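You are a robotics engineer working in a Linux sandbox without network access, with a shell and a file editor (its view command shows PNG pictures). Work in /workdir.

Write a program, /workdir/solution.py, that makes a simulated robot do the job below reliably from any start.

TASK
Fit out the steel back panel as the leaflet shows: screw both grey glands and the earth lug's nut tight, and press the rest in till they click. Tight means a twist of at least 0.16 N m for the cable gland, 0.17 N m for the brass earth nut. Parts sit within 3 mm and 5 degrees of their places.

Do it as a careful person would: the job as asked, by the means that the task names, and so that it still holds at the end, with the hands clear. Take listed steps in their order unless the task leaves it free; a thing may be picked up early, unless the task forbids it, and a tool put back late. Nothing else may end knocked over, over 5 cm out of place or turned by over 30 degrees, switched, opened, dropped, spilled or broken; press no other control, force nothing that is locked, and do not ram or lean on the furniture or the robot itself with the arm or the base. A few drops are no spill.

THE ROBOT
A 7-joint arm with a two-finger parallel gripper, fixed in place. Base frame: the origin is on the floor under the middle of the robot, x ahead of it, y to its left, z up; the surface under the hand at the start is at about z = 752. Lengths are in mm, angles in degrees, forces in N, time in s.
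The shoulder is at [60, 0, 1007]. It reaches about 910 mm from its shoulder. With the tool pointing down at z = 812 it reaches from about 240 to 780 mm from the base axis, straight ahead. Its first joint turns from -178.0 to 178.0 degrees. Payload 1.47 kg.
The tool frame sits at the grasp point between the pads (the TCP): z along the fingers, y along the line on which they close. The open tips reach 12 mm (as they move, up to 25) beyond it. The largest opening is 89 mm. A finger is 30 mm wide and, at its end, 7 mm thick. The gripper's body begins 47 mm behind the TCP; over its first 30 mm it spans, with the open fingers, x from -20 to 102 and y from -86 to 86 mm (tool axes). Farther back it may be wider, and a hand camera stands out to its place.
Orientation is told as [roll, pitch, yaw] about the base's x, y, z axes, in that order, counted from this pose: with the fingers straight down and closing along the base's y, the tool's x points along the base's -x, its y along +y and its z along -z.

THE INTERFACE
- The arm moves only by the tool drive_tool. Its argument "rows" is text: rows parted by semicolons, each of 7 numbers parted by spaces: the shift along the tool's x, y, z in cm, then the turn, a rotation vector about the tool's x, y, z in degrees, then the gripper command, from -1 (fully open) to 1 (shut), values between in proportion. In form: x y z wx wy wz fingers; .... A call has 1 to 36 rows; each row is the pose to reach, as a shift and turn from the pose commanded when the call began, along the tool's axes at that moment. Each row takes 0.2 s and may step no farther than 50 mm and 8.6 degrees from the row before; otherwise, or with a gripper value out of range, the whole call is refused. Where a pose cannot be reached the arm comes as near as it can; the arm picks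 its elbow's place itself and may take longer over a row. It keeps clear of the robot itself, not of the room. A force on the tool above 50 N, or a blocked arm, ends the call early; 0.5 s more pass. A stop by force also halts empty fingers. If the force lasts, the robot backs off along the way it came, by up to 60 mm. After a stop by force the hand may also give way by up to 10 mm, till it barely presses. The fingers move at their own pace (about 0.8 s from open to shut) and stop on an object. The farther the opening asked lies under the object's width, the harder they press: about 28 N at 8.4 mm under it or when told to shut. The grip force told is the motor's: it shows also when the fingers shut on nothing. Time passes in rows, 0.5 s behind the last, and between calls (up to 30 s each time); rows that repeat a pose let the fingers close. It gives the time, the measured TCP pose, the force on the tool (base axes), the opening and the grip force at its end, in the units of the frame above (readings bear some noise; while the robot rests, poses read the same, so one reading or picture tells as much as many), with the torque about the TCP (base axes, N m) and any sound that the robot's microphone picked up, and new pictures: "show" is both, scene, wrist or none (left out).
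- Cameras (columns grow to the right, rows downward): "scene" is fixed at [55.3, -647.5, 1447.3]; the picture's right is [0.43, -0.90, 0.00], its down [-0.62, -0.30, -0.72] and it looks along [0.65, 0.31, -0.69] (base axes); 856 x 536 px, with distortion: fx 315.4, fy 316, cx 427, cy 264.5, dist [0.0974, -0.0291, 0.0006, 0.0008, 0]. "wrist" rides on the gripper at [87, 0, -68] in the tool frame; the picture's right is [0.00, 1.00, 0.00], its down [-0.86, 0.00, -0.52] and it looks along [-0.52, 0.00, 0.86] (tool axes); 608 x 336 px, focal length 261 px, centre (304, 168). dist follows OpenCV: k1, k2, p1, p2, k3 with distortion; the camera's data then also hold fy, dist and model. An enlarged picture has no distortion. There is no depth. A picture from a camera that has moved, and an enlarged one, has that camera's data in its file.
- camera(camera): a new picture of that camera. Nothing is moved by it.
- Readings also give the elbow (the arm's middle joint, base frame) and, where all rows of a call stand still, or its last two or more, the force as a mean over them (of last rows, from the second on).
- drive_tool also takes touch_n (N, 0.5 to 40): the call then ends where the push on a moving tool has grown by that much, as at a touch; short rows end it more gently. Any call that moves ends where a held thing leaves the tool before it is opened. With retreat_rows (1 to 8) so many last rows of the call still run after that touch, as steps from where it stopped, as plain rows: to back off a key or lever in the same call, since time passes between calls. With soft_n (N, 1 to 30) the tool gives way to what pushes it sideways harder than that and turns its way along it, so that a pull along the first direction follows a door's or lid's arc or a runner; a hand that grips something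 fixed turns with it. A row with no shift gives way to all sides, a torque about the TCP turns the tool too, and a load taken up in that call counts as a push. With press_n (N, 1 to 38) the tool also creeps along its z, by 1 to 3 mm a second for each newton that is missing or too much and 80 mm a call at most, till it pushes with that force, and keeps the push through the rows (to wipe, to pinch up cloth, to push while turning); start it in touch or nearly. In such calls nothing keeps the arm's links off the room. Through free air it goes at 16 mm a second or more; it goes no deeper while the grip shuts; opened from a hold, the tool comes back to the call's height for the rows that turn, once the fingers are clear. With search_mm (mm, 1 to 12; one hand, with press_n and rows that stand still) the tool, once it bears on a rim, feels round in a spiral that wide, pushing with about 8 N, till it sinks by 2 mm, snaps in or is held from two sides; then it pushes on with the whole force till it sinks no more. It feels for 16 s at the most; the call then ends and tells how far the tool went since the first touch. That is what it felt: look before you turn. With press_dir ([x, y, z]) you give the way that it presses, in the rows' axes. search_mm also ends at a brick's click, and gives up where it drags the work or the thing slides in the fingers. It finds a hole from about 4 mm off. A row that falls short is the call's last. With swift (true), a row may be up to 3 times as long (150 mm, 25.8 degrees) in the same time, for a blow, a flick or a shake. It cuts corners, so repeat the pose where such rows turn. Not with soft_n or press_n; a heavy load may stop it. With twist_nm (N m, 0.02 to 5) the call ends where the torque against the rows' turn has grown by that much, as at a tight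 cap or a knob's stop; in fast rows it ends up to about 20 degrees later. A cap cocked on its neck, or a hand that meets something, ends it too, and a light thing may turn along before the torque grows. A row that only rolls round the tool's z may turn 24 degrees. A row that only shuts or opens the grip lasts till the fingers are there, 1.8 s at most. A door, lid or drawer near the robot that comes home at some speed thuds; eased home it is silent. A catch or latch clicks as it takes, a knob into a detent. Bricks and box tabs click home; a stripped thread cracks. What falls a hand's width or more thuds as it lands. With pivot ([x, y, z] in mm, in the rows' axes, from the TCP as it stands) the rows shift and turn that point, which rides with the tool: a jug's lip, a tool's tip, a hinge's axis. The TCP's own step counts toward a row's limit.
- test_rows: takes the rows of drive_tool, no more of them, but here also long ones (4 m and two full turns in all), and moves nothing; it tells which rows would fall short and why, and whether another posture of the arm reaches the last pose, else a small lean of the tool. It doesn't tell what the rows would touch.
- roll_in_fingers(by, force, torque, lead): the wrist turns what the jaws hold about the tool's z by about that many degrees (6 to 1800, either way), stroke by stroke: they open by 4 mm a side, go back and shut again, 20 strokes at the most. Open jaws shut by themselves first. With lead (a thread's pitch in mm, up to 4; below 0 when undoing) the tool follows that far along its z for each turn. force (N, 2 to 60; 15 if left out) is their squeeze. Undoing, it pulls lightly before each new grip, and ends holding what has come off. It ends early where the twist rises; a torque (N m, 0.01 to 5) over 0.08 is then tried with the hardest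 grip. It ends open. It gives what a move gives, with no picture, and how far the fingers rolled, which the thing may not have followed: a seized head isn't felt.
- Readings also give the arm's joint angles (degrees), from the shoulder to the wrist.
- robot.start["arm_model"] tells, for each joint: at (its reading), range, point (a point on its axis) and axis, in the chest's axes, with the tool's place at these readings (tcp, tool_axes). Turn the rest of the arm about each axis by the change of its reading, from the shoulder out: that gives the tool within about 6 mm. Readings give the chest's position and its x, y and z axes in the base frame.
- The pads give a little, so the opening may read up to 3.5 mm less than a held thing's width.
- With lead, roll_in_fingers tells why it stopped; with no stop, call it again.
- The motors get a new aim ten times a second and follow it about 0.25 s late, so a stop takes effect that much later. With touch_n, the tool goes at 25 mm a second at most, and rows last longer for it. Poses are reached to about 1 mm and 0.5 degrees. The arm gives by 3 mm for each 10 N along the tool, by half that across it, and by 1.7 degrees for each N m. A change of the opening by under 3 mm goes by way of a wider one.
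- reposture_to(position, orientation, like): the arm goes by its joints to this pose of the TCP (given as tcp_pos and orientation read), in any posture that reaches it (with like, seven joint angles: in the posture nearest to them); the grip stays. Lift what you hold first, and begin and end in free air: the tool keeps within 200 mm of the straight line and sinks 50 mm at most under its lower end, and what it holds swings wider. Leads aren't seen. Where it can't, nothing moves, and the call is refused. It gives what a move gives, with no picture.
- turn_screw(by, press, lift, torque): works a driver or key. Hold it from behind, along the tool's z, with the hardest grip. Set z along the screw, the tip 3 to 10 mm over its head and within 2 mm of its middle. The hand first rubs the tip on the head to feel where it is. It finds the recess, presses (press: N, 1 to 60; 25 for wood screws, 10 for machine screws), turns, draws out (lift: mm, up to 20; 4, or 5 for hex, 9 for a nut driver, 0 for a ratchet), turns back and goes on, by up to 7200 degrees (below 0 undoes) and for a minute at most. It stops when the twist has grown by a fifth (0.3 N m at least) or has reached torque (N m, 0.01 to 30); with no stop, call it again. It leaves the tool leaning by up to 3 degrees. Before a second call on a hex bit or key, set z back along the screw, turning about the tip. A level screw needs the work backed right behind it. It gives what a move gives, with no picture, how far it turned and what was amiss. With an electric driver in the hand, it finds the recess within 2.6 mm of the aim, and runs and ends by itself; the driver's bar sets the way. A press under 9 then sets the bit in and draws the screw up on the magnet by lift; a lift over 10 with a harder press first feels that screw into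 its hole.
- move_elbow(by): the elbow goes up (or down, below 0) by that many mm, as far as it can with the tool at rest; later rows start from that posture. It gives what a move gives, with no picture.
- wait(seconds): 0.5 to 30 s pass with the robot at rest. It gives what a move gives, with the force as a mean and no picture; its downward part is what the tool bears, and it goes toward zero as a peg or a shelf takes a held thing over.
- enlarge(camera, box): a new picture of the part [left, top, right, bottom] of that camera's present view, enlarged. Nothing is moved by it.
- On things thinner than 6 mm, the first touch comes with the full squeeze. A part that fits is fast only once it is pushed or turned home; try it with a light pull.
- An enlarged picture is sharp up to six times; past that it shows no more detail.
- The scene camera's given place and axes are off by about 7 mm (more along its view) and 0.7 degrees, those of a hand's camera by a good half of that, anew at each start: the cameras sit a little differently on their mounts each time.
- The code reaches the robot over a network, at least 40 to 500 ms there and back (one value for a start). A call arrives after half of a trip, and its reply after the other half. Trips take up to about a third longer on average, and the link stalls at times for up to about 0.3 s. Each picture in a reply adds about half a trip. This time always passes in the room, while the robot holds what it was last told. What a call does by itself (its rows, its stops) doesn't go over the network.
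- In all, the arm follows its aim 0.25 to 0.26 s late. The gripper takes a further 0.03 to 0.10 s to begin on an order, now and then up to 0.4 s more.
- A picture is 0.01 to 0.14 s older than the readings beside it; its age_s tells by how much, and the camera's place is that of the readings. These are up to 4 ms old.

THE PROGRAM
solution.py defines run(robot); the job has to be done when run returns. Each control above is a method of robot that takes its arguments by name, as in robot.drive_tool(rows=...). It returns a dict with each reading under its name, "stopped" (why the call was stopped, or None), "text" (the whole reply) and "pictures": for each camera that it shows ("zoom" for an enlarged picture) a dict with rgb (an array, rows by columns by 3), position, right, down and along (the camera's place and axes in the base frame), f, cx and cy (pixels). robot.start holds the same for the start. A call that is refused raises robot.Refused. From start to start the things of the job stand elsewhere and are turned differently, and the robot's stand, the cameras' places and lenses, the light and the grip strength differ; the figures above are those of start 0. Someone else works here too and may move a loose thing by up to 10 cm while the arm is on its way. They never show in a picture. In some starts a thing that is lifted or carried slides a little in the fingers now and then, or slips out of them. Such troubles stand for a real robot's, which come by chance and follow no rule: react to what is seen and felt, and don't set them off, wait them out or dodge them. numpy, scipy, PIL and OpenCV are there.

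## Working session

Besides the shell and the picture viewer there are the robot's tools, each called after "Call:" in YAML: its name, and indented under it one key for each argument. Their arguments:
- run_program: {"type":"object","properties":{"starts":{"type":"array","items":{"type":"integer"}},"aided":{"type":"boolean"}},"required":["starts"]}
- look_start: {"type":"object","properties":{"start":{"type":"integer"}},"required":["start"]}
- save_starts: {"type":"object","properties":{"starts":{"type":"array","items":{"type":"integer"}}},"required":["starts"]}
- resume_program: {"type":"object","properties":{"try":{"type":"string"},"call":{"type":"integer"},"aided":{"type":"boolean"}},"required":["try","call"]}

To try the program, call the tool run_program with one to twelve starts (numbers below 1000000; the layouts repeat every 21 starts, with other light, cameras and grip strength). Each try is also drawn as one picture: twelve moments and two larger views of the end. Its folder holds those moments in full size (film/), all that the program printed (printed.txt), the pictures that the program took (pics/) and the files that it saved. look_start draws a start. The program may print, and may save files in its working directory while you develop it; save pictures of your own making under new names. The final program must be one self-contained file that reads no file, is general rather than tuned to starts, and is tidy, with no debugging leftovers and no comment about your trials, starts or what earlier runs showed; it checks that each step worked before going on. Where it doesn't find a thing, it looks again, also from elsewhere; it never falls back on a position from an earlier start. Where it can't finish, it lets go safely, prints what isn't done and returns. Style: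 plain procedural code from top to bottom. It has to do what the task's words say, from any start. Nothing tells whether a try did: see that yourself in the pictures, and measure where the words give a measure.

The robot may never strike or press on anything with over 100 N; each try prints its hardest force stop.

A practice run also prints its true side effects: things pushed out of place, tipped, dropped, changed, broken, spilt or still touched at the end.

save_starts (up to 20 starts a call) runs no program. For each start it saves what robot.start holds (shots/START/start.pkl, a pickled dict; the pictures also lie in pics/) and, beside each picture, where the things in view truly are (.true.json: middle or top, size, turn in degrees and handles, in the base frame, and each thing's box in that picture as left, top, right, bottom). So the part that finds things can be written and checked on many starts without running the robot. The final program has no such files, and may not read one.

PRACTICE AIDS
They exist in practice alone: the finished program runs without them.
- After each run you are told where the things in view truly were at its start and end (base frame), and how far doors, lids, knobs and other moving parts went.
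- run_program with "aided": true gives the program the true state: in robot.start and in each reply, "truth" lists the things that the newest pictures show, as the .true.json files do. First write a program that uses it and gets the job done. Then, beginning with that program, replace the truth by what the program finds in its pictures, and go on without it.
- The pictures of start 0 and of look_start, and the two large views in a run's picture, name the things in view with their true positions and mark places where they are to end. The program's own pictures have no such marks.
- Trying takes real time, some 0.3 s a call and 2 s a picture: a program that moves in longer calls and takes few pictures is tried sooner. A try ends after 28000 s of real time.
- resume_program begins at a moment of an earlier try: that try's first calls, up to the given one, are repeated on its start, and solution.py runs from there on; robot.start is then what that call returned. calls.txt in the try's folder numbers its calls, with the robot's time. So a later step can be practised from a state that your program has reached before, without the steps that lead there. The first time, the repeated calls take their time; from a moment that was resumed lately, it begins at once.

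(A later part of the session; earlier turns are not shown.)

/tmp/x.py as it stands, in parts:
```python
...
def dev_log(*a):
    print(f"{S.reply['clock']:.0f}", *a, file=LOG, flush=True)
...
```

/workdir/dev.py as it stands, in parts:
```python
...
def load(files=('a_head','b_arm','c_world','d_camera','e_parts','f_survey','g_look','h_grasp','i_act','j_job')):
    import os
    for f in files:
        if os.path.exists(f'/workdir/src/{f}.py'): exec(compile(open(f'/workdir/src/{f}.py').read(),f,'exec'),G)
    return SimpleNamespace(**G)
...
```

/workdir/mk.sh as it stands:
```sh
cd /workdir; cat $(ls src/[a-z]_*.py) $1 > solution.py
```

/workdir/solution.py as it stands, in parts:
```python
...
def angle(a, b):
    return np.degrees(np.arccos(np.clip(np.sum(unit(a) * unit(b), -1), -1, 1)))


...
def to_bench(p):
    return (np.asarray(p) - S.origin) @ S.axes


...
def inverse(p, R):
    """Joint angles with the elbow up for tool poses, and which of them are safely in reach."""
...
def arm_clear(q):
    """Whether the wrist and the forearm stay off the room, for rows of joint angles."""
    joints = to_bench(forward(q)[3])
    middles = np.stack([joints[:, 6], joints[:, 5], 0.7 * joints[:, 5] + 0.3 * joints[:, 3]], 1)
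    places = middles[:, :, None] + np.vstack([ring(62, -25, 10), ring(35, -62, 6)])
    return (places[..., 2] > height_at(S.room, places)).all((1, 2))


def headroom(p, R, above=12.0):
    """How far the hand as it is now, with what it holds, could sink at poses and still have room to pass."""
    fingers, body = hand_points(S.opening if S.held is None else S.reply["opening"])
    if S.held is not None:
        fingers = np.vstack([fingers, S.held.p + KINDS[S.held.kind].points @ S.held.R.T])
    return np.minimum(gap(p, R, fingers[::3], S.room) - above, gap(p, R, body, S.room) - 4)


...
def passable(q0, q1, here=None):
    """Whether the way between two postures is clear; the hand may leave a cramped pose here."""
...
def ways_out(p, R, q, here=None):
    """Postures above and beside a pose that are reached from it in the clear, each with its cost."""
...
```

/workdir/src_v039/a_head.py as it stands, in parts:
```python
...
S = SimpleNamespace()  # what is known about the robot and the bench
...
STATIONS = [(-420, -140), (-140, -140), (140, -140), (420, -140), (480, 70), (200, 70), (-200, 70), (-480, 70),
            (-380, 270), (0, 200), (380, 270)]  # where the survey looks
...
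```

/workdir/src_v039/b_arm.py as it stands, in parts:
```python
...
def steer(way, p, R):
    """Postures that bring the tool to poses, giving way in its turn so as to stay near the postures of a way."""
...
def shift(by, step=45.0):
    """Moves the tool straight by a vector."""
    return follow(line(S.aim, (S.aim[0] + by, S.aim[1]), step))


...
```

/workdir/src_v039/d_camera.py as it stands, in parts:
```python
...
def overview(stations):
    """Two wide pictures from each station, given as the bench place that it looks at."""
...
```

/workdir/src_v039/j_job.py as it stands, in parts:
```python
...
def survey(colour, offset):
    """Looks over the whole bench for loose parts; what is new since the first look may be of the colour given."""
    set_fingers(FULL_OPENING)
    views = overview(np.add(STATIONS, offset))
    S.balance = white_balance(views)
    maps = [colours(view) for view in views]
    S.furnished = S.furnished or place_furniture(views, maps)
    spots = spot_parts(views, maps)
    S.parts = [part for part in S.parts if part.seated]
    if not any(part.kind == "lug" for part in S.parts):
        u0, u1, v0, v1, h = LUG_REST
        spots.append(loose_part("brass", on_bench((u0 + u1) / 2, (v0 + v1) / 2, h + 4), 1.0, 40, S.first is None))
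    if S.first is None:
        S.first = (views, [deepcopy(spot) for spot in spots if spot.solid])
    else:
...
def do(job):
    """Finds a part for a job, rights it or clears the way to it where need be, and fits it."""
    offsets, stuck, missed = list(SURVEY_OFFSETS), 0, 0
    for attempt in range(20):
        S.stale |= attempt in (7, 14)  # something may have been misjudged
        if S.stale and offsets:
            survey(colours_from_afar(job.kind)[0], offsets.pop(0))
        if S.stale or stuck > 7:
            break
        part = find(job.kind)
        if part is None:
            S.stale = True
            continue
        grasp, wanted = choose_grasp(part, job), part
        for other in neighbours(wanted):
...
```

Call:
run_program:
  starts: [71,72,73,74,75,76,77,78]

```text
start 71: the program ran to its end; ended at 1575 s after 801 calls; force stops 0; side effects: none; picture: runs/039_start71/film.png
truly, at the start (base frame, mm): earth lug middle [344.0, -533.0, 767.0], turned -135.0 degrees; rubber buffer middle [465.0, -39.0, 750.0], turned 23.0 degrees; rubber buffer middle [626.0, 74.0, 751.0], turned -111.0 degrees; rubber buffer middle [517.0, 36.0, 750.0], turned 176.0 degrees; rubber buffer middle [725.0, 75.0, 750.0], turned -58.0 degrees; stepped grommet middle [552.0, 78.0, 752.0], turned 124.0 degrees; stepped grommet middle [875.0, 20.0, 752.0], turned -96.0 degrees; stepped grommet middle [786.0, -62.0, 757.0], turned -171.0 degrees; cable clip middle [274.0, -245.0, 751.0], turned -11.0 degrees; cable clip middle [57.0, -506.0, 751.0], turned 43.0 degrees; cable clip middle [139.0, -358.0, 751.0], turned 130.0 degrees; vent grille middle [723.0, -230.0, 751.0], turned -147.0 degrees; green signal lamp middle [294.0,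 -392.0, 759.0], turned -59.0 degrees; red signal lamp middle [327.0, -181.0, 754.0], turned -180.0 degrees; cable gland middle [275.0, -517.0, 766.0], turned 143.0 degrees; cable gland middle [437.0, -648.0, 758.0], turned -73.0 degrees
truly, at the end (base frame, mm): earth lug middle [576.0, -166.0, 774.0], turned -135.0 degrees; rubber buffer middle [655.0, -205.0, 773.0], turned -21.0 degrees; rubber buffer middle [537.0, -88.0, 773.0], turned -72.0 degrees; rubber buffer middle [300.0, -325.0, 773.0], turned 111.0 degrees; rubber buffer middle [417.0, -443.0, 773.0], turned -148.0 degrees; stepped grommet middle [515.0, -140.0, 776.0], turned 115.0 degrees; stepped grommet middle [444.0, -211.0, 776.0], turned -42.0 degrees; stepped grommet middle [479.0, -175.0, 776.0], turned -65.0 degrees; cable clip middle [424.0, -318.0, 774.0], turned 45.0 degrees; cable clip middle [463.0, -279.0, 774.0], turned -135.0 degrees; cable clip middle [385.0, -357.0, 774.0], turned 45.0 degrees; vent grille middle [564.0, -252.0, 772.0], turned 45.0 degrees; green signal lamp middle [493.0, -337.0, 775.0], turned 25.0 degrees; red signal lamp middle [454.0, -376.0, 775.0], turned 172.0 degrees; cable gland middle [400.0, -255.0, 780.0], turned -165.0 degrees; cable gland middle [354.0, -301.0, 780.0], turned -44.0 degrees
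The panel is fitted out.

start 72: the program ran to its end; ended at 2113 s after 1097 calls; force stops 0; side effects: none; picture: runs/039_start72/film.png
truly, at the start (base frame, mm): earth lug middle [670.0, -83.0, 767.0], turned -90.0 degrees; rubber buffer middle [709.0, 427.0, 751.0], turned 17.0 degrees; rubber buffer middle [659.0, 526.0, 753.0], turned 139.0 degrees; rubber buffer middle [735.0, 264.0, 751.0], turned -59.0 degrees; rubber buffer middle [435.0, 350.0, 750.0], turned -74.0 degrees; stepped grommet middle [424.0, 570.0, 752.0], turned 9.0 degrees; stepped grommet middle [449.0, 642.0, 752.0], turned -171.0 degrees; stepped grommet middle [436.0, 248.0, 752.0], turned -94.0 degrees; cable clip middle [720.0, -32.0, 751.0], turned -175.0 degrees; cable clip middle [484.0, -21.0, 751.0], turned 0.0 degrees; cable clip middle [439.0, -53.0, 752.0], turned 130.0 degrees; vent grille middle [798.0, 445.0, 748.0], turned -133.0 degrees; green signal lamp middle [382.0, -124.0, 754.0], turned -72.0 degrees; red signal lamp middle [395.0, -189.0, 754.0], turned 26.0 degrees; cable gland middle [407.0, 142.0, 758.0], turned 23.0 degrees; cable gland middle [401.0, 75.0, 758.0], turned 142.0 degrees
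truly, at the end (base frame, mm): earth lug middle [575.0, 341.0, 774.0], turned -90.0 degrees; rubber buffer middle [492.0, 32.0, 773.0], turned 58.0 degrees; rubber buffer middle [658.0, 32.0, 773.0], turned 171.0 degrees; rubber buffer middle [492.0, 368.0, 773.0], turned 11.0 degrees; rubber buffer middle [658.0, 368.0, 773.0], turned -92.0 degrees; stepped grommet middle [513.0, 265.0, 776.0], turned 71.0 degrees; stepped grommet middle [513.0, 215.0, 776.0], turned -115.0 degrees; stepped grommet middle [513.0, 315.0, 776.0], turned -21.0 degrees; cable clip middle [575.0, 70.0, 774.0], turned -90.0 degrees; cable clip middle [575.0, 180.0, 774.0], turned 90.0 degrees; cable clip middle [575.0, 125.0, 774.0], turned -90.0 degrees; vent grille middle [627.0, 270.0, 772.0], turned -90.0 degrees; green signal lamp middle [637.0, 160.0, 775.0], turned -37.0 degrees; red signal lamp middle [637.0, 105.0, 775.0], turned 64.0 degrees; cable gland middle [513.0, 88.0, 780.0], turned 0.0 degrees; cable gland middle [513.0, 152.0, 780.0], turned 120.0 degrees
The panel is fitted out.

start 73: the program ran to its end; ended at 2325 s after 1130 calls; force stops 0; side effects: none; picture: runs/039_start73/film.png
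truly, at the start (base frame, mm): earth lug middle [520.0, 17.0, 767.0], turned -90.0 degrees; rubber buffer middle [255.0, 486.0, 750.0], turned 54.0 degrees; rubber buffer middle [449.0, 738.0, 750.0], turned -169.0 degrees; rubber buffer middle [449.0, 524.0, 757.0], turned 180.0 degrees; rubber buffer middle [260.0, 291.0, 750.0], turned 108.0 degrees; stepped grommet middle [250.0, 613.0, 752.0], turned 27.0 degrees; stepped grommet middle [577.0, 420.0, 752.0], turned 85.0 degrees; stepped grommet middle [255.0, 775.0, 752.0], turned -67.0 degrees; cable clip middle [239.0, 95.0, 751.0], turned 10.0 degrees; cable clip middle [581.0, 85.0, 751.0], turned 172.0 degrees; cable clip middle [404.0, -112.0, 751.0], turned -12.0 degrees; vent grille middle [509.0, 636.0, 757.0], turned -90.0 degrees; green signal lamp middle [673.0, 90.0, 754.0], turned 25.0 degrees; red signal lamp middle [260.0, 157.0, 754.0], turned 34.0 degrees; cable gland middle [262.0, 20.0, 753.0], turned 88.0 degrees; cable gland middle [565.0, 205.0, 758.0], turned 66.0 degrees
truly, at the end (base frame, mm): earth lug middle [425.0, 441.0, 774.0], turned -90.0 degrees; rubber buffer middle [508.0, 468.0, 773.0], turned 177.0 degrees; rubber buffer middle [342.0, 468.0, 773.0], turned 124.0 degrees; rubber buffer middle [508.0, 132.0, 773.0], turned 59.0 degrees; stepped grommet middle [363.0, 365.0, 776.0], turned 15.0 degrees; stepped grommet middle [363.0, 315.0, 776.0], turned -29.0 degrees; stepped grommet middle [363.0, 415.0, 776.0], turned 3.0 degrees; cable clip middle [425.0, 170.0, 774.0], turned 90.0 degrees; cable clip middle [425.0, 225.0, 774.0], turned -90.0 degrees; cable clip middle [425.0, 280.0, 774.0], turned 90.0 degrees; vent grille middle [477.0, 370.0, 772.0], turned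 -90.0 degrees; green signal lamp middle [487.0, 260.0, 775.0], turned 55.0 degrees; red signal lamp middle [487.0, 205.0, 775.0], turned 89.0 degrees; cable gland middle [363.0, 188.0, 780.0], turned -120.0 degrees; cable gland middle [363.0, 252.0, 780.0], turned -119.0 degrees; brass earth nut middle [425.0, 455.0, 781.0], turned -135.0 degrees
The panel is fitted out.

start 74: the program ran to its end; ended at 1729 s after 783 calls; force stops 0; side effects: none; picture: runs/039_start74/film.png
truly, at the start (base frame, mm): earth lug middle [312.0, -572.0, 767.0], turned -135.0 degrees; rubber buffer middle [815.0, 24.0, 750.0], turned -9.0 degrees; rubber buffer middle [513.0, 39.0, 750.0], turned -136.0 degrees; rubber buffer middle [309.0, -199.0, 750.0], turned 75.0 degrees; rubber buffer middle [539.0, -13.0, 751.0], turned 99.0 degrees; stepped grommet middle [720.0, 47.0, 752.0], turned -64.0 degrees; stepped grommet middle [607.0, 103.0, 752.0], turned 98.0 degrees; stepped grommet middle [810.0, -223.0, 752.0], turned 16.0 degrees; cable clip middle [93.0, -407.0, 751.0], turned 33.0 degrees; cable clip middle [349.0, -673.0, 751.0], turned 26.0 degrees; cable clip middle [278.0, -238.0, 751.0], turned 142.0 degrees; vent grille middle [882.0, -106.0, 748.0], turned 40.0 degrees; green signal lamp middle [199.0, -348.0, 754.0], turned 94.0 degrees; red signal lamp middle [69.0, -553.0, 754.0], turned -51.0 degrees; cable gland middle [217.0, -268.0, 758.0], turned -93.0 degrees; cable gland middle [52.0, -612.0, 758.0], turned 123.0 degrees
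truly, at the end (base frame, mm): earth lug middle [541.0, -200.0, 774.0], turned -135.0 degrees; rubber buffer middle [382.0, -478.0, 773.0], turned -67.0 degrees; rubber buffer middle [265.0, -361.0, 773.0], turned -148.0 degrees; rubber buffer middle [619.0, -240.0, 773.0], turned 68.0 degrees; rubber buffer middle [502.0, -123.0, 773.0], turned 134.0 degrees; stepped grommet middle [479.0, -175.0, 776.0], turned -58.0 degrees; stepped grommet middle [409.0, -246.0, 776.0], turned 59.0 degrees; stepped grommet middle [444.0, -211.0, 776.0], turned 116.0 degrees; cable clip middle [428.0, -315.0, 774.0], turned -135.0 degrees; cable clip middle [350.0, -392.0, 774.0], turned 45.0 degrees; cable clip middle [389.0, -353.0, 774.0], turned 45.0 degrees; vent grille middle [528.0, -288.0, 772.0], turned 45.0 degrees; green signal lamp middle [458.0, -373.0, 775.0], turned 104.0 degrees; red signal lamp middle [419.0, -411.0, 775.0], turned -14.0 degrees; cable gland middle [319.0, -336.0, 780.0], turned -104.0 degrees; cable gland middle [364.0, -291.0, 780.0], turned -165.0 degrees
The panel is fitted out.

start 75: the program ran to its end; ended at 1881 s after 967 calls; force stops 0; side effects: none; picture: runs/039_start75/film.png
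truly, at the start (base frame, mm): earth lug middle [238.0, -568.0, 767.0], turned -135.0 degrees; rubber buffer middle [664.0, -113.0, 753.0], turned 180.0 degrees; rubber buffer middle [676.0, -257.0, 750.0], turned -63.0 degrees; rubber buffer middle [736.0, -34.0, 750.0], turned 108.0 degrees; rubber buffer middle [536.0, 122.0, 750.0], turned 65.0 degrees; stepped grommet middle [535.0, -391.0, 752.0], turned -174.0 degrees; stepped grommet middle [484.0, 60.0, 752.0], turned 32.0 degrees; stepped grommet middle [625.0, -294.0, 752.0], turned 180.0 degrees; cable clip middle [128.0, -293.0, 751.0], turned -115.0 degrees; cable clip middle [406.0, -480.0, 748.0], turned 40.0 degrees; cable clip middle [28.0, -578.0, 751.0], turned 109.0 degrees; vent grille middle [682.0, 51.0, 748.0], turned -157.0 degrees; green signal lamp middle [-15.0, -553.0, 754.0], turned -145.0 degrees; red signal lamp middle [368.0, -653.0, 754.0], turned 69.0 degrees; cable gland middle [213.0, -205.0, 758.0], turned 50.0 degrees; cable gland middle [143.0, -697.0, 758.0], turned -98.0 degrees
truly, at the end (base frame, mm): earth lug middle [471.0, -201.0, 774.0], turned -135.0 degrees; rubber buffer middle [311.0, -478.0, 773.0], turned 104.0 degrees; rubber buffer middle [194.0, -361.0, 773.0], turned -143.0 degrees; rubber buffer middle [549.0, -240.0, 773.0], turned 64.0 degrees; rubber buffer middle [431.0, -123.0, 773.0], turned 28.0 degrees; stepped grommet middle [409.0, -175.0, 776.0], turned -179.0 degrees; stepped grommet middle [338.0, -246.0, 776.0], turned -23.0 degrees; stepped grommet middle [373.0, -211.0, 776.0], turned -174.0 degrees; cable clip middle [318.0, -353.0, 774.0], turned -135.0 degrees; cable clip middle [279.0, -392.0, 774.0], turned -135.0 degrees;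 cable clip middle [357.0, -315.0, 774.0], turned 45.0 degrees; vent grille middle [458.0, -288.0, 772.0], turned -135.0 degrees; green signal lamp middle [387.0, -373.0, 775.0], turned 128.0 degrees; red signal lamp middle [348.0, -411.0, 775.0], turned 69.0 degrees; cable gland middle [248.0, -336.0, 780.0], turned 2.0 degrees; cable gland middle [294.0, -291.0, 780.0], turned 15.0 degrees
The panel is fitted out.

start 76: the program ran to its end; ended at 1528 s after 781 calls; force stops 0; side effects: none; picture: runs/039_start76/film.png
truly, at the start (base frame, mm): earth lug middle [570.0, -330.0, 767.0], turned -89.0 degrees; rubber buffer middle [319.0, 288.0, 750.0], turned 12.0 degrees; rubber buffer middle [559.0, 289.0, 753.0], turned 157.0 degrees; rubber buffer middle [326.0, 342.0, 750.0], turned -49.0 degrees; rubber buffer middle [327.0, 179.0, 750.0], turned -28.0 degrees; stepped grommet middle [322.0, -73.0, 752.0], turned 81.0 degrees; stepped grommet middle [584.0, 393.0, 752.0], turned 106.0 degrees; stepped grommet middle [391.0, 378.0, 752.0], turned -68.0 degrees; cable clip middle [642.0, -105.0, 751.0], turned 163.0 degrees; cable clip middle [295.0, -449.0, 751.0], turned -24.0 degrees; cable clip middle [655.0, -357.0, 751.0], turned -85.0 degrees; vent grille middle [307.0, 86.0, 751.0], turned -160.0 degrees; green signal lamp middle [447.0, -512.0, 754.0], turned 150.0 degrees; red signal lamp middle [605.0, -504.0, 754.0], turned 107.0 degrees; cable gland middle [617.0, -408.0, 758.0], turned 76.0 degrees; cable gland middle [646.0, -258.0, 758.0], turned 74.0 degrees
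truly, at the end (base frame, mm): earth lug middle [476.0, 90.0, 774.0], turned -90.0 degrees; rubber buffer middle [558.0, -218.0, 773.0], turned 154.0 degrees; rubber buffer middle [558.0, 118.0, 773.0], turned -42.0 degrees; rubber buffer middle [392.0, 118.0, 773.0], turned -21.0 degrees; stepped grommet middle [413.0, 15.0, 776.0], turned 93.0 degrees; stepped grommet middle [413.0, 65.0, 776.0], turned 133.0 degrees; stepped grommet middle [413.0, -35.0, 776.0], turned -150.0 degrees; cable clip middle [475.0, -125.0, 774.0], turned 90.0 degrees; cable clip middle [475.0, -70.0, 774.0], turned -90.0 degrees; cable clip middle [475.0, -180.0, 774.0], turned 90.0 degrees; vent grille middle [527.0, 20.0, 772.0], turned -90.0 degrees; green signal lamp middle [537.0, -90.0, 775.0], turned -168.0 degrees; red signal lamp middle [537.0, -145.0, 775.0], turned 140.0 degrees; cable gland middle [413.0, -162.0, 780.0], turned 60.0 degrees; cable gland middle [413.0, -98.0, 780.0], turned 120.0 degrees; brass earth nut middle [475.0, 105.0, 781.0], turned 36.0 degrees
The panel is fitted out.

start 77: the program ran to its end; ended at 1886 s after 898 calls; force stops 0; side effects: none; picture: runs/039_start77/film.png
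truly, at the start (base frame, mm): earth lug middle [520.0, 17.0, 767.0], turned -90.0 degrees; rubber buffer middle [601.0, 616.0, 750.0], turned -138.0 degrees; rubber buffer middle [242.0, 512.0, 750.0], turned 138.0 degrees; rubber buffer middle [260.0, 398.0, 750.0], turned 59.0 degrees; rubber buffer middle [259.0, 596.0, 750.0], turned 153.0 degrees; stepped grommet middle [590.0, 510.0, 752.0], turned 127.0 degrees; stepped grommet middle [395.0, 559.0, 761.0], turned -90.0 degrees; stepped grommet middle [580.0, 443.0, 752.0], turned 16.0 degrees; cable clip middle [264.0, -78.0, 751.0], turned -165.0 degrees; cable clip middle [240.0, 217.0, 751.0], turned -36.0 degrees; cable clip middle [375.0, -118.0, 751.0], turned 65.0 degrees; vent grille middle [352.0, 795.0, 748.0], turned -32.0 degrees; green signal lamp middle [621.0, 6.0, 754.0], turned -10.0 degrees; red signal lamp middle [588.0, 142.0, 754.0], turned -11.0 degrees; cable gland middle [583.0, 323.0, 753.0], turned -97.0 degrees; cable gland middle [562.0, 228.0, 758.0], turned 68.0 degrees
truly, at the end (base frame, mm): earth lug middle [426.0, 441.0, 774.0], turned -90.0 degrees; rubber buffer middle [508.0, 132.0, 773.0], turned -125.0 degrees; rubber buffer middle [342.0, 468.0, 773.0], turned 129.0 degrees; rubber buffer middle [342.0, 132.0, 773.0], turned 29.0 degrees; rubber buffer middle [508.0, 468.0, 773.0], turned 86.0 degrees; stepped grommet middle [363.0, 315.0, 776.0], turned -128.0 degrees; stepped grommet middle [363.0, 415.0, 776.0], turned -93.0 degrees; stepped grommet middle [363.0, 365.0, 776.0], turned 49.0 degrees; cable clip middle [425.0, 170.0, 774.0], turned -90.0 degrees; cable clip middle [425.0, 225.0, 774.0], turned 90.0 degrees; cable clip middle [425.0, 280.0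, 774.0], turned 90.0 degrees; vent grille middle [477.0, 370.0, 772.0], turned -90.0 degrees; green signal lamp middle [487.0, 260.0, 775.0], turned 25.0 degrees; red signal lamp middle [487.0, 205.0, 775.0], turned -28.0 degrees; cable gland middle [363.0, 188.0, 780.0], turned 60.0 degrees; cable gland middle [363.0, 252.0, 780.0], turned 120.0 degrees
The panel is fitted out.

start 78: the program crashed; ended at 134 s after 104 calls; force stops 0; side effects: none; picture: runs/039_start78/film.png
truly, at the start (base frame, mm): earth lug middle [566.0, -437.0, 767.0], turned -96.0 degrees; rubber buffer middle [632.0, 17.0, 750.0], turned -58.0 degrees; rubber buffer middle [564.0, 339.0, 750.0], turned -141.0 degrees; rubber buffer middle [632.0, 279.0, 750.0], turned 111.0 degrees; rubber buffer middle [340.0, 166.0, 750.0], turned -140.0 degrees; stepped grommet middle [519.0, 284.0, 752.0], turned -158.0 degrees; stepped grommet middle [552.0, 171.0, 755.0], turned 133.0 degrees; stepped grommet middle [363.0, 290.0, 752.0], turned 12.0 degrees; cable clip middle [639.0, -273.0, 751.0], turned 40.0 degrees; cable clip middle [358.0, -371.0, 751.0], turned 180.0 degrees; cable clip middle [315.0, -338.0, 751.0], turned 1.0 degrees; vent grille middle [727.0, 168.0, 748.0], turned 24.0 degrees; green signal lamp middle [307.0, -175.0, 754.0], turned -17.0 degrees; red signal lamp middle [426.0, -629.0, 751.0], turned -22.0 degrees; cable gland middle [538.0, -626.0, 753.0], turned -139.0 degrees; cable gland middle [301.0, -419.0, 758.0], turned 121.0 degrees
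truly, at the end (base frame, mm): earth lug middle [566.0, -437.0, 767.0], turned -96.0 degrees; rubber buffer middle [632.0, 17.0, 750.0], turned -58.0 degrees; rubber buffer middle [564.0, 339.0, 750.0], turned -141.0 degrees; rubber buffer middle [632.0, 279.0, 750.0], turned 111.0 degrees; rubber buffer middle [340.0, 166.0, 750.0], turned -140.0 degrees; stepped grommet middle [519.0, 284.0, 752.0], turned -158.0 degrees; stepped grommet middle [363.0, 290.0, 752.0], turned 12.0 degrees; cable clip middle [639.0, -273.0, 751.0], turned 40.0 degrees; cable clip middle [358.0, -371.0, 751.0], turned 180.0 degrees; cable clip middle [315.0, -338.0, 751.0], turned 1.0 degrees; vent grille middle [727.0, 168.0, 748.0], turned 24.0 degrees; green signal lamp middle [307.0, -175.0, 754.0], turned -17.0 degrees; red signal lamp middle [426.0, -629.0, 751.0], turned -22.0 degrees; cable gland middle [445.0, 380.0, 758.0], turned -120.0 degrees; cable gland middle [301.0, -419.0, 758.0], turned 121.0 degrees; brass earth nut middle [585.0, -591.0, 749.0], turned 85.0 degrees
Traceback (most recent call last):
  File "solution.py", line 1843, in run
    do_all(jobs)
    ~~~~~~^^^^^^
  File "solution.py", line 1820, in do_all
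    job.done = do(job)
               ~~^^^^^
  File "solution.py", line 1786, in do
    survey(colours_from_afar(job.kind)[0], offsets.pop(0))
    ~~~~~~^^^^^^^^^^^^^^^^^^^^^^^^^^^^^^^^^^^^^^^^^^^^^^^^
  File "solution.py", line 1718, in survey
    S.balance = white_balance(views)
                ~~~~~~~~~~~~~^^^^^^^
  File "solution.py", line 809, in white_balance
    return np.float32([1.09, 1, 0.79] / np.nanmedian(wood / (wood[..., 1:2] + 1), (0, 1, 2)))
                                        ~~~~~~~~~~~~^^^^^^^^^^^^^^^^^^^^^^^^^^^^^^^^^^^^^^^^
numpy.exceptions.AxisError: axis 1 is out of bounds for array of dimension 1
```

```bash
cd /workdir; cut -c1-210 runs/039_start78/calls.txt | tail -75; ls runs/039_start78 runs/039_start78/pics | head -80
```

```text
30 37.5 s drive_tool
31 37.6 s enlarge
32 41.7 s reposture_to
33 44.5 s reposture_to
34 45.3 s drive_tool
35 45.4 s enlarge
36 45.5 s enlarge
37 47.6 s reposture_to
38 48.4 s drive_tool
39 48.5 s enlarge
40 48.6 s enlarge
41 50.8 s reposture_to
42 51.6 s drive_tool
43 51.8 s enlarge
44 51.9 s enlarge
45 53.6 s reposture_to
46 54.4 s drive_tool
47 54.5 s enlarge
48 54.6 s enlarge
49 56.1 s reposture_to
50 56.9 s drive_tool
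51 57.0 s enlarge
52 57.1 s enlarge
53 59.4 s reposture_to
54 60.9 s drive_tool
55 61.0 s enlarge
56 61.1 s enlarge
57 63.1 s reposture_to
58 63.9 s drive_tool
59 64.0 s enlarge
60 64.1 s enlarge
61 65.7 s reposture_to
62 66.5 s drive_tool
63 66.6 s enlarge
64 66.7 s enlarge
65 68.1 s reposture_to
66 68.9 s drive_tool
67 69.0 s enlarge
68 69.1 s enlarge
69 70.9 s reposture_to
70 71.7 s drive_tool
71 71.8 s enlarge
72 71.9 s enlarge
73 73.8 s reposture_to
74 74.6 s drive_tool
75 74.7 s enlarge
76 74.8 s enlarge
77 80.0 s reposture_to
78 80.8 s drive_tool
79 80.8 s enlarge
80 85.2 s reposture_to
81 86.0 s drive_tool
82 86.1 s enlarge
83 89.1 s reposture_to
84 89.9 s drive_tool
85 90.0 s enlarge
86 95.2 s drive_tool
87 96.8 s reposture_to
88 97.6 s drive_tool
89 97.7 s enlarge
90 99.7 s drive_tool
91 102.7 s drive_tool
92 104.3 s drive_tool
93 105.3 s drive_tool
94 106.3 s drive_tool
95 107.7 s drive_tool
96 109.4 s drive_tool
97 117.8 s drive_tool
98 121.7 s drive_tool
99 121.8 s enlarge
100 123.6 s drive_tool
101 127.0 s drive_tool
102 128.4 s drive_tool
103 130.6 s drive_tool
104 134.1 s drive_tool
runs/039_start78:
calls.txt
film
film.png
pics
printed.txt
solution.py

runs/039_start78/pics:
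000_scene.json
000_scene.png
000_wrist.json
000_wrist.png
002_zoom.json
002_zoom.png
006_zoom.json
006_zoom.png
010_zoom.json
010_zoom.png
014_zoom.json
014_zoom.png
018_zoom.json
018_zoom.png
022_zoom.json
022_zoom.png
025_zoom.json
025_zoom.png
029_zoom.json
029_zoom.png
033_zoom.json
033_zoom.png
037_zoom.json
037_zoom.png
042_zoom.json
042_zoom.png
043_zoom.json
043_zoom.png
047_zoom.json
047_zoom.png
048_zoom.json
048_zoom.png
051_zoom.json
051_zoom.png
052_zoom.json
052_zoom.png
056_zoom.json
056_zoom.png
057_zoom.json
057_zoom.png
060_zoom.json
060_zoom.png
061_zoom.json
061_zoom.png
065_zoom.json
065_zoom.png
066_zoom.json
066_zoom.png
069_zoom.json
069_zoom.png
070_zoom.json
070_zoom.png
074_zoom.json
074_zoom.png
075_zoom.json
075_zoom.png
078_zoom.json
078_zoom.png
079_zoom.json
079_zoom.png
083_zoom.json
083_zoom.png
084_zoom.json
084_zoom.png
087_zoom.json
087_zoom.png
088_zoom.json
088_zoom.png
092_zoom.json
092_zoom.png
096_zoom.json
```

View /workdir/runs/039_start78/film.png

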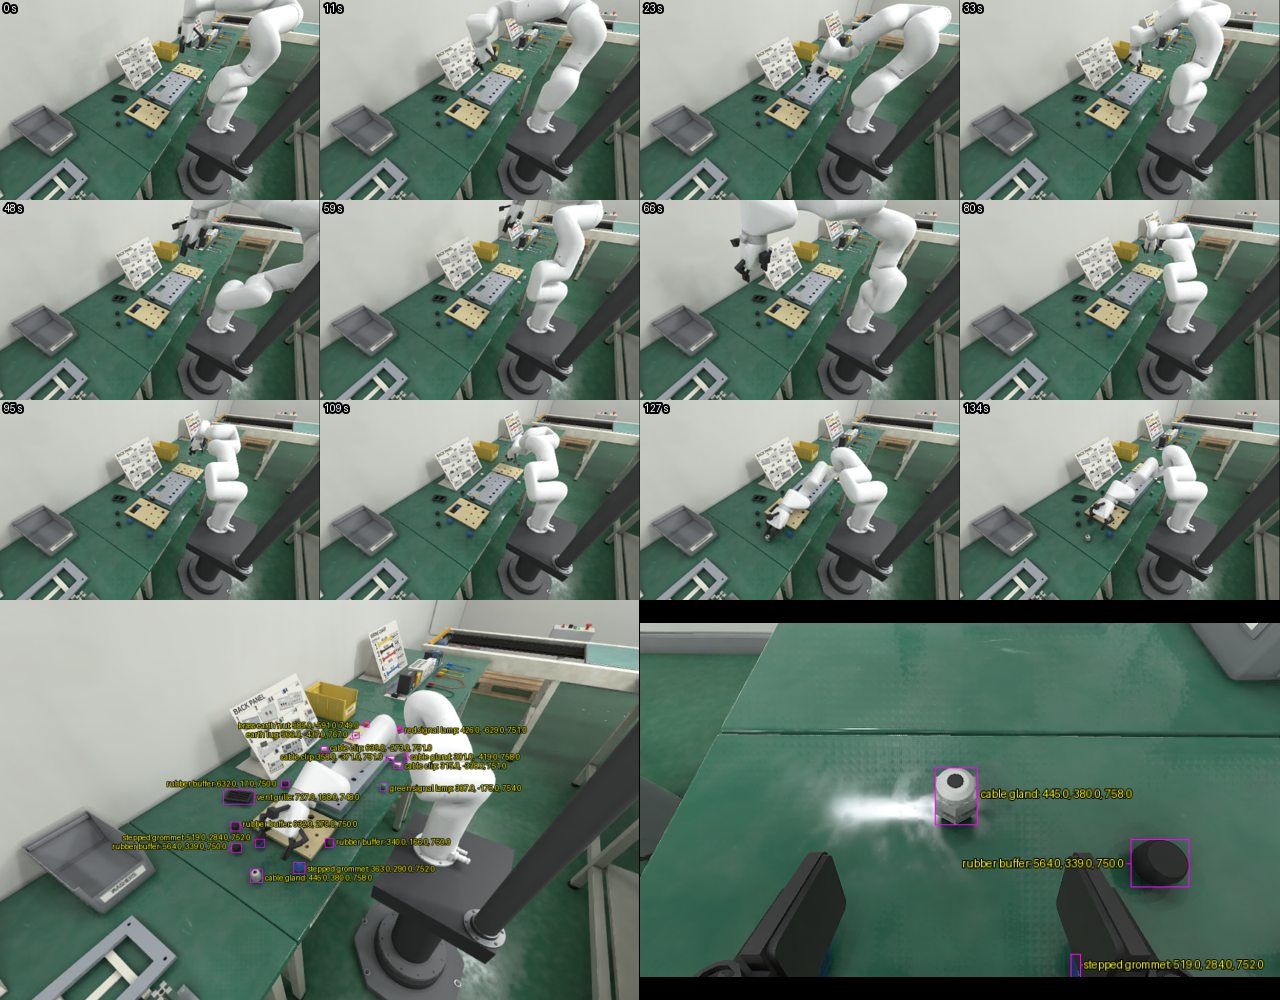

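```bash
cd /workdir && grep -n "DEV" src/c_world.py; cat dev.py | head -40; cat > x_stuck.py <<'E'

def dev_jobs(jobs):
    return jobs[:1]
_travel = travel
def travel(p, R):
    ok = _travel(p, R)
    if not ok:
        d = {k: v for k, v in vars(S).items() if k not in ("robot", "first")}
        d["start"] = {k: v for k, v in S.robot.start.items() if k != "pictures"}
        pickle.dump((d, p, R), open("stuck.pkl", "wb"))
        raise SystemExit
    return ok
E
cat devlog.py x_stuck.py > /tmp/x.py; sh mk.sh /tmp/x.py
```

```text
191:        dev_log("NO LOW WAY", to_bench(S.p).round(), to_bench(p).round())  # DEV
193:    dev_log("low", to_bench(places)[::max(len(way) // 6, 1)].round().astype(int).tolist())  # DEV
205:            dev_log("CARRY STOP", to_bench(S.p).round(), S.reply["stopped"])  # DEV
208:        dev_log("carried", (S.reply["joint angles"] - goal).round(), (S.p - p).round(1))  # DEV
218:        dev_log("NO WAY", to_bench(S.p).round(), to_bench(p).round())  # DEV
225:                dev_log("TRAVEL STOP", to_bench(S.p).round(), S.reply["stopped"])  # DEV
import pickle,glob,json,sys,re
from types import SimpleNamespace
G={"dev_log":lambda *a:None}
def load(files=('a_head','b_arm','c_world','d_camera','e_parts','f_survey','g_look','h_grasp','i_act','j_job')):
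    import os
    for f in files:
        if os.path.exists(f'/workdir/src/{f}.py'): exec(compile(open(f'/workdir/src/{f}.py').read(),f,'exec'),G)
    return SimpleNamespace(**G)
def setup(M,d):
    import numpy as np
    S=M.S; S.mount,S.origin,S.axes=d['mount'],d['origin'],d['axes']
    S.robot=SimpleNamespace(start=d['start'])
    S.shoulder=np.array(d['start']['chest position'])+np.array(d['start']['arm_model']['point'][0])@np.array(d['start']['chest axes'])
    return [M.corrected(p,S.mount) for p in d['views']]
def survey(M,k):
    f=sorted(glob.glob(f'/workdir/runs/*_start{k}/survey.pkl'))[-1]
    d=pickle.load(open(f,'rb')); return setup(M,d)
def truth(k):
    L=[]
    for c in ('scene','wrist'):
        for t in json.load(open(f'/workdir/shots/{k%21}/pics/000_{c}.true.json'))['things']:
            if not any(t['name']==o['name'] and t['centre']==o['centre'] for o in L): L.append(t)
    return L
```

Call:
run_program:
  starts: [78]
  aided: true

```text
start 78: the program crashed; ended at 38 s after 31 calls; force stops 0; side effects: none; picture: runs/040_start78/film.png
truly, at the start (base frame, mm): earth lug middle [566.0, -437.0, 767.0], turned -96.0 degrees; rubber buffer middle [632.0, 17.0, 750.0], turned -58.0 degrees; rubber buffer middle [564.0, 339.0, 750.0], turned -141.0 degrees; rubber buffer middle [632.0, 279.0, 750.0], turned 111.0 degrees; rubber buffer middle [340.0, 166.0, 750.0], turned -140.0 degrees; stepped grommet middle [519.0, 284.0, 752.0], turned -158.0 degrees; stepped grommet middle [552.0, 171.0, 755.0], turned 133.0 degrees; stepped grommet middle [363.0, 290.0, 752.0], turned 12.0 degrees; cable clip middle [639.0, -273.0, 751.0], turned 40.0 degrees; cable clip middle [358.0, -371.0, 751.0], turned 180.0 degrees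; cable clip middle [315.0, -338.0, 751.0], turned 1.0 degrees; vent grille middle [727.0, 168.0, 748.0], turned 24.0 degrees; green signal lamp middle [307.0, -175.0, 754.0], turned -17.0 degrees; red signal lamp middle [426.0, -629.0, 751.0], turned -22.0 degrees; cable gland middle [538.0, -626.0, 753.0], turned -139.0 degrees; cable gland middle [301.0, -419.0, 758.0], turned 121.0 degrees
truly, at the end (base frame, mm): earth lug middle [566.0, -437.0, 767.0], turned -96.0 degrees; rubber buffer middle [632.0, 17.0, 750.0], turned -58.0 degrees; rubber buffer middle [564.0, 339.0, 750.0], turned -141.0 degrees; rubber buffer middle [632.0, 279.0, 750.0], turned 111.0 degrees; rubber buffer middle [340.0, 166.0, 750.0], turned -140.0 degrees; stepped grommet middle [519.0, 284.0, 752.0], turned -158.0 degrees; stepped grommet middle [552.0, 171.0, 755.0], turned 133.0 degrees; stepped grommet middle [363.0, 290.0, 752.0], turned 12.0 degrees; cable clip middle [639.0, -273.0, 751.0], turned 40.0 degrees; cable clip middle [358.0, -371.0, 751.0], turned 180.0 degrees; cable clip middle [315.0, -338.0, 751.0], turned 1.0 degrees; vent grille middle [727.0, 168.0, 748.0], turned 24.0 degrees; green signal lamp middle [307.0, -175.0, 754.0], turned -17.0 degrees; cable gland middle [538.0, -626.0, 753.0], turned -139.0 degrees; cable gland middle [301.0, -419.0, 758.0], turned 121.0 degrees; brass earth nut middle [585.0, -591.0, 749.0], turned 85.0 degrees
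Traceback (most recent call last):
  File "solution.py", line 1879, in run
    do_all(jobs)
    ~~~~~~^^^^^^
  File "solution.py", line 1852, in do_all
    lug = next(job for job in jobs if job.kind == "lug")
StopIteration
```

```bash
cd /workdir && cat >> x_stuck.py <<'E'
def do_all(jobs):
    jobs[0].done = do(jobs[0])
E
cat devlog.py x_stuck.py > /tmp/x.py; sh mk.sh /tmp/x.py
```

```text
(no output)
```

Call:
run_program:
  starts: [78]
  aided: true

```text
start 78: the program ran to its end; ended at 129 s after 103 calls; force stops 0; side effects: none; picture: runs/041_start78/film.png
truly, at the start (base frame, mm): earth lug middle [566.0, -437.0, 767.0], turned -96.0 degrees; rubber buffer middle [632.0, 17.0, 750.0], turned -58.0 degrees; rubber buffer middle [564.0, 339.0, 750.0], turned -141.0 degrees; rubber buffer middle [632.0, 279.0, 750.0], turned 111.0 degrees; rubber buffer middle [340.0, 166.0, 750.0], turned -140.0 degrees; stepped grommet middle [519.0, 284.0, 752.0], turned -158.0 degrees; stepped grommet middle [552.0, 171.0, 755.0], turned 133.0 degrees; stepped grommet middle [363.0, 290.0, 752.0], turned 12.0 degrees; cable clip middle [639.0, -273.0, 751.0], turned 40.0 degrees; cable clip middle [358.0, -371.0, 751.0], turned 180.0 degrees; cable clip middle [315.0, -338.0, 751.0], turned 1.0 degrees; vent grille middle [727.0, 168.0, 748.0], turned 24.0 degrees; green signal lamp middle [307.0, -175.0, 754.0], turned -17.0 degrees; red signal lamp middle [426.0, -629.0, 751.0], turned -22.0 degrees; cable gland middle [538.0, -626.0, 753.0], turned -139.0 degrees; cable gland middle [301.0, -419.0, 758.0], turned 121.0 degrees
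truly, at the end (base frame, mm): earth lug middle [566.0, -437.0, 767.0], turned -96.0 degrees; rubber buffer middle [632.0, 17.0, 750.0], turned -58.0 degrees; rubber buffer middle [564.0, 339.0, 750.0], turned -141.0 degrees; rubber buffer middle [632.0, 279.0, 750.0], turned 111.0 degrees; rubber buffer middle [340.0, 166.0, 750.0], turned -140.0 degrees; stepped grommet middle [519.0, 284.0, 752.0], turned -158.0 degrees; stepped grommet middle [363.0, 290.0, 752.0], turned 12.0 degrees; cable clip middle [639.0, -273.0, 751.0], turned 40.0 degrees; cable clip middle [358.0, -371.0, 751.0], turned 180.0 degrees; cable clip middle [315.0, -338.0, 751.0], turned 1.0 degrees; vent grille middle [727.0, 168.0, 748.0], turned 24.0 degrees; green signal lamp middle [307.0, -175.0, 754.0], turned -17.0 degrees; red signal lamp middle [426.0, -629.0, 751.0], turned -22.0 degrees; cable gland middle [444.0, 381.0, 758.0], turned -119.0 degrees; cable gland middle [301.0, -419.0, 758.0], turned 121.0 degrees; brass earth nut middle [585.0, -591.0, 749.0], turned 85.0 degrees
```

```bash
cd /workdir && cp sol_v039.py solution.py; cut -c1-250 runs/041_start78/log.txt; cat > t_stuck.py <<'E'
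import dev,pickle,numpy as np
from types import SimpleNamespace
M=dev.load(); S=M.S
d,p,R=pickle.load(open('runs/041_start78/stuck.pkl','rb'))
vars(S).update(d); S.robot=SimpleNamespace(start=d['start'])
np.set_printoptions(suppress=True,precision=1,linewidth=150)
q=np.array(S.reply['joint angles']); print('q',q, 'at',M.to_bench(S.p),'tilt',M.angle(S.R[:,2],-M.Z),'open',S.opening, 'range', d['start']['arm_model']['range'])
print('headroom',M.headroom(S.p[None],S.R[None]),'arm',M.arm_clear(q[None]),'inv',M.inverse(S.p,S.R))
for rise in (10,25,60,120,200):
    pp=S.p+rise*M.Z; qq,ok=M.inverse(pp,S.R); print(rise,qq,ok,M.headroom(pp[None],S.R[None]),M.arm_clear(qq),M.passable(q,qq[0],(S.p,S.R)))
print(len(M.ways_out(S.p,S.R,q,(S.p,S.R))))
g=M.inverse(p,R); print('goal',g, M.to_bench(p), len(M.ways_out(p,R,g[0][0])))
E
python3 t_stuck.py
```

```text
37 cal 0.121 [11, 12, 11, 10, 5, 6, 9, 10, 10] [ 3.5   0.36  2.51 -0.52  0.06 -0.06] [ 475.9 -149.9  739.7]
37 origin [ 475.86 -149.92  739.73] mount [ 3.5   0.36  2.51 -0.52  0.06 -0.06] yaw 179.91
75 furniture [ 32 225] 3 0.98 [468 222] 1 0.89
75 SURVEY black:1.46/56@-316,248 black:1.29/41@-356,86 blue:1.12/28@-320,76 blue:1.11/30@-432,44 blue:1.08/30@-440,-112 white:1.06/28@476,62 black:0.94/23@-168,158 black:0.93/24@-490,90 green:0.91/24@26,-168 black:0.91/22@-314,-136 black:0.90/23@-430
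90 inspect white 1.06 -> gland 0.71 [475.4  62.9  13.4] t93 3 truth cable gland e[0.1 0.6 0.1] t93
90 --- grasp gland direct False lean 60 tool 30 x -4 open 40 rest 0
97 last look 0.62 [ 0.4 -0.7 -0.1]
105 at grasp [ 0.2  0.5 -0.2] None
107 gripped 28.9 27.7 [0.0, -1.1, 1.3]
108 low [[465, 52, 74], [300, 84, 95], [135, 115, 80], [-30, 146, 52], [-192, 112, 79], [-315, 20, 69], [-481, -7, 65]]
121 carried [ -72.   53.   63.    3. -156.  -49.  105.] [0.  0.7 0.1]
121 hold 0.62 [0.1 0.6 0.9] -0.3 truth cable gland e[ 0.3  0.8 -0.7] t0
126 put [-530.  -32.    0.] [-0.6 -0.1  0.7] [1.0, 0.4, 1.0] True
129 NO WAY [-458.  -33.   67.] [-547.  -54.  124.]
q [-57.8  80.5  66.8 137.7 -53.8  11.8 -51.7] at [-458.4  -33.2   66.6] tilt 59.800050790268074 open 35.0 range [[-175.0, 175.0], [-116.0, 118.0], [-175.0, 175.0], [-3.0, 181.0], [-175.0, 175.0], [-95.0, 178.0], [-175.0, 175.0]]
headroom [29.2] arm [ True] inv (array([[  20.3,   20.5,    0. ,  134. ,   93.7,   54.4, -150.2]]), array([ True]))
10 [[  20.4   18.8    0.   134.5   92.8   54.3 -148.7]] [ True] [39.2] [ True] False
25 [[  20.4   16.2    0.   135.1   91.4   54.2 -146.4]] [ True] [54.2] [ True] False
60 [[  20.4   10.6    0.   136.2   88.1   54.3 -140.7]] [ True] [89.2] [ True] False
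120 [[  20.2    1.9    0.   136.5   82.1   55.1 -130.6]] [ True] [149.2] [ True] False
200 [[  19.6   -7.2    0.   134.1   74.3   57.9 -117.2]] [ True] [229.2] [ True] False
1
goal (array([[ 53.6,  20.5,   0. , 108.8, -21.2,  53.7, -73.3]]), array([ True])) [-547.4  -53.6  123.8] 25
```

```bash
cd /workdir && python3 - <<'E'
import glob,re,numpy as np
L=[]
for f in sorted(glob.glob('runs/0[34]*/log.txt')):
    for l in open(f):
        if ' carried [' in l:
            v=np.array(re.search(r'\[(.*?)\]',l).group(1).split(),float); L.append((np.abs(v[:6]).max(),f,l.strip()))
print(len(L),np.percentile([x[0] for x in L],[50,80,90,95,98,99]))
for x in sorted(L)[::-1][:14]: print(x[1][5:17],x[2])
E
grep -l "NO WAY" runs/0[34]*/log.txt; cat >> t_stuck.py <<'E'
def route(q,here,p,R,goal):
    from itertools import product
    if M.passable(q,goal,here): return 'direct'
    pairs=sorted(product(M.ways_out(*here,q,here),M.ways_out(p,R,goal)),key=lambda e:e[0][0]+e[1][0])
    return next(((a0,b0) for (a0,a),(b0,b) in pairs if M.passable(a,b,here)),None)
for rise in (40,80,120,160,240,320):
    pp=S.p+rise*M.Z; qq=M.steer(q[None].copy(),pp[None],S.R[None])[0]
    print(rise,qq,route(qq,(pp,S.R),p,R,g[0][0]))
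E
python3 t_stuck.py | tail -6
```

```text
679 [ 20.    37.    54.2   75.    96.44 111.66]
032_start10/ 2791 carried [  34.   -7.    0.   -5. -172.  -33.   99.] [45.8 27.   9.8]
041_start78/ 121 carried [ -72.   53.   63.    3. -156.  -49.  105.] [0.  0.7 0.1]
030_start32/ 956 carried [ -50.   13.    2.  -21.  127.  -36. -230.] [ 187.7 -270.5    4. ]
032_start10/ 2858 carried [  33.   10.   -1.  -34. -120.   11.  136.] [13.6  7.7  6.1]
032_start4/l 686 carried [  34.    7.   -0.  -24. -117.   11.  129.] [37.3 20.4 15.8]
032_start14/ 262 carried [  36.   11.   -1.  -34. -117.   10.  136.] [20.8  8.8  1.5]
038_start68/ 835 carried [  36.    4.   -3.  -21. -114.    7.  106.] [38.6 20.6  5.6]
032_start6/l 2367 carried [  29.   14.   -2.  -40. -111.   19.  112.] [22.7 -4.3  6.2]
032_start20/ 1909 carried [  30.    5.   -2.  -22. -109.    4.   70.] [12.  35.3  6.2]
032_start6/l 1811 carried [  28.   17.   -1.  -46. -104.   25.  122.] [25.6  4.4  7.3]
032_start4/l 1299 carried [  27.   -4.   -2.   -7. -101.    9.   93.] [-51.4  57.    7.2]
030_start57/ 1097 carried [-84.  56.  -2. -99.   6.  44.  -2.] [ 103.  -902.7    3.5]
030_start32/ 1791 carried [ 70.   8.  -2.   1. -98.  -6. 139.] [261.1 359.8 -24.8]
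032_start10/ 2012 carried [ 97.   7.   2. -30. -79. -32. 140.] [  4.7 624.3  40.1]
runs/032_start6/log.txt
runs/041_start78/log.txt
40 [-58.   72.5  66.8 142.8 -58.8  -0.7 -42.7] None
80 [-58.   65.5  66.8 142.8 -74.5  -8.2 -24.1] None
120 [-56.6  55.2  66.8 141.9 -83.  -18.2  -9. ] None
160 [-54.4  41.9  66.8 140.9 -84.5 -29.8   3.2] (0, np.float64(67.08203932499369))
240 [-53.1  25.9  66.8 129.7 -98.8 -44.1  32.7] direct
320 [ -52.8   16.2   66.8  117.3 -105.4  -54.9   52.5] direct
```

```bash
cd /workdir && grep -B3 -A4 "NO WAY" runs/032_start6/log.txt | cut -c1-160 | head -30; sed -n 196,232p src/c_world.py
```

```text
1948 carried [-69.  45.  75.   3. -46. -57.  12.] [-0.1  0.  -0.8]
1948 hold 0.58 [-0.2  0.4  0.7] 0.1 truth vent grille e[ 0.8 -0.1 -0. ] t0
1954 put [500. -12.   0.] [ 0.2 -0.2  0.6] [0.2, -0.2, 0.6] True
1960 NO WAY [ 500. -106.   56.] [476. -25. 114.]
1960 NO WAY [ 500. -106.   56.] [491.  14. 114.]
1960 NO WAY [ 500. -106.   56.] [518. -33. 114.]
1960 NO WAY [ 500. -106.   56.] [518.   9. 114.]
1960 NO WAY [ 500. -106.   56.] [476.   2. 114.]
1960 inspect: no views black [500. -12.   1.]
1960 NO WAY [ 500. -106.   56.] [-397. -215.  398.]
1960 NO WAY [ 500. -106.   56.] [-140. -204.  400.]
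1996 SURVEY black:1.47/56@500,-24 black:1.32/40@-334,84 black:1.05/25@-226,-178 black:0.95/24@-410,28 red:0.92/23@44,154 green:0.92/23@412,76 black:0.91/22@-254
2010 inspect black 1.47 -> grille 0.61 [500.5 -11.4   8.5] t0 3 truth vent grille e[ 0.9 -0.3  0.2] t0
2010 --- grasp grille direct True lean 0 tool 0 x 0 open 65 rest 0
2020 last look 0.25 [-0.3 -0.2 -0. ]


def travel(p, R):
    """Goes to a pose in free air by the lowest clear way: with a load by rows, else by the joints."""
    (goal,), (reachable,) = inverse(p, R)
    if not reachable:
        return False
    if S.held is not None:
        if not follow(low_way(p, R, goal)):
            dev_log("CARRY STOP", to_bench(S.p).round(), S.reply["stopped"])  # DEV
            shift(50 * Z, 15)
            return False
        dev_log("carried", (S.reply["joint angles"] - goal).round(), (S.p - p).round(1))  # DEV
        if np.linalg.norm(S.p - p) < 3 and turn_between(S.R, R) < 1.5:
            return True
    start, here = np.array(S.reply["joint angles"]), (S.p, S.R)
    stops = [start, goal]
    if not passable(start, goal, here):
        pairs = product(ways_out(*here, start, here), ways_out(p, R, goal))
        pairs = sorted(pairs, key=lambda ends: ends[0][0] + ends[1][0])
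        stops = next(([start, a, b, goal] for (_, a), (_, b) in pairs if passable(a, b, here)), None)
    if stops is None:
        dev_log("NO WAY", to_bench(S.p).round(), to_bench(p).round())  # DEV
        return False
    for a, b in zip(stops, stops[1:]):
        if a is b:
            continue
        for q in np.linspace(a, b, int(np.abs(b - a)[:6].max() / 65) + 2)[1:]:
            if not reposture(q):
                dev_log("TRAVEL STOP", to_bench(S.p).round(), S.reply["stopped"])  # DEV
                return False
    return np.linalg.norm(S.p - p) < 15 and turn_between(S.R, R) < 5 and follow([(p, R)])
```

```bash
cd /workdir && python3 - <<'E'
p='src/c_world.py'; s=open(p).read()
old=s[s.index('    start, here = np.array(S.reply["joint angles"]), (S.p, S.R)\n    stops = [start, goal]'):s.index('    if stops is None:\n        dev_log("NO WAY"')]
s=s.replace(old,'''    stops = joint_way(p, R, goal)
    for _ in range(4):
        if stops is None and to_bench(S.p)[2] < 380:  # higher up the arm has room to change its posture
            shift(90 * Z, 18)
            stops = joint_way(p, R, goal)
            dev_log("RISEN", to_bench(S.p).round(), np.round(S.reply["joint angles"]), S.reply["stopped"])  # DEV
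''')
s=s.replace('''def travel(p, R):''','''def joint_way(p, R, goal):
    """The postures along the lowest clear way by the joints to a pose; None where there is none."""
    start, here = np.array(S.reply["joint angles"]), (S.p, S.R)
    if passable(start, goal, here):
        return [start, goal]
    pairs = product(ways_out(*here, start, here), ways_out(p, R, goal))
    pairs = sorted(pairs, key=lambda ends: ends[0][0] + ends[1][0])
    return next(([start, a, b, goal] for (_, a), (_, b) in pairs if passable(a, b, here)), None)


def travel(p, R):''')
open(p,'w').write(s)
p='src/j_job.py'; s=open(p).read()
s=s.replace('''    views = overview(np.add(STATIONS, offset))
''','''    views = overview(np.add(STATIONS, offset))
    if len(views) < len(STATIONS):  # under half of the stations were reached
        return
''')
s=s.replace('''        if S.stale and offsets:
''','''        while S.stale and offsets:
''')
open(p,'w').write(s)
E
grep -n "S.stale" src/*.py; cat > x_stuck.py <<'E'

def dev_jobs(jobs):
    return jobs[:1]
def do_all(jobs):
    jobs[0].done = do(jobs[0])
_reposture = reposture
def reposture(q):
    ok = _reposture(q)
    if S.reply["clock"] > 100: dev_log("rep", q.round(), np.round(S.reply["joint angles"]), to_bench(S.p).round(), ok)
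    return ok
def seat(part, job):
    raise SystemExit
E
cat devlog.py x_stuck.py > /tmp/x.py; sh mk.sh /tmp/x.py
```

```text
src/i_act.py:50:        S.stale |= part.sure and not pocket
src/i_act.py:76:        S.held, S.stale = None, True
src/j_job.py:46:    S.stale = False
src/j_job.py:56:    while not S.stale:
src/j_job.py:95:        S.stale |= attempt in (7, 14)  # something may have been misjudged
src/j_job.py:96:        while S.stale and offsets:
src/j_job.py:98:        if S.stale or stuck > 7:
src/j_job.py:102:            S.stale = True
src/j_job.py:144:    S.first, S.stale = None, True  # the first survey, and whether a new one is due
```

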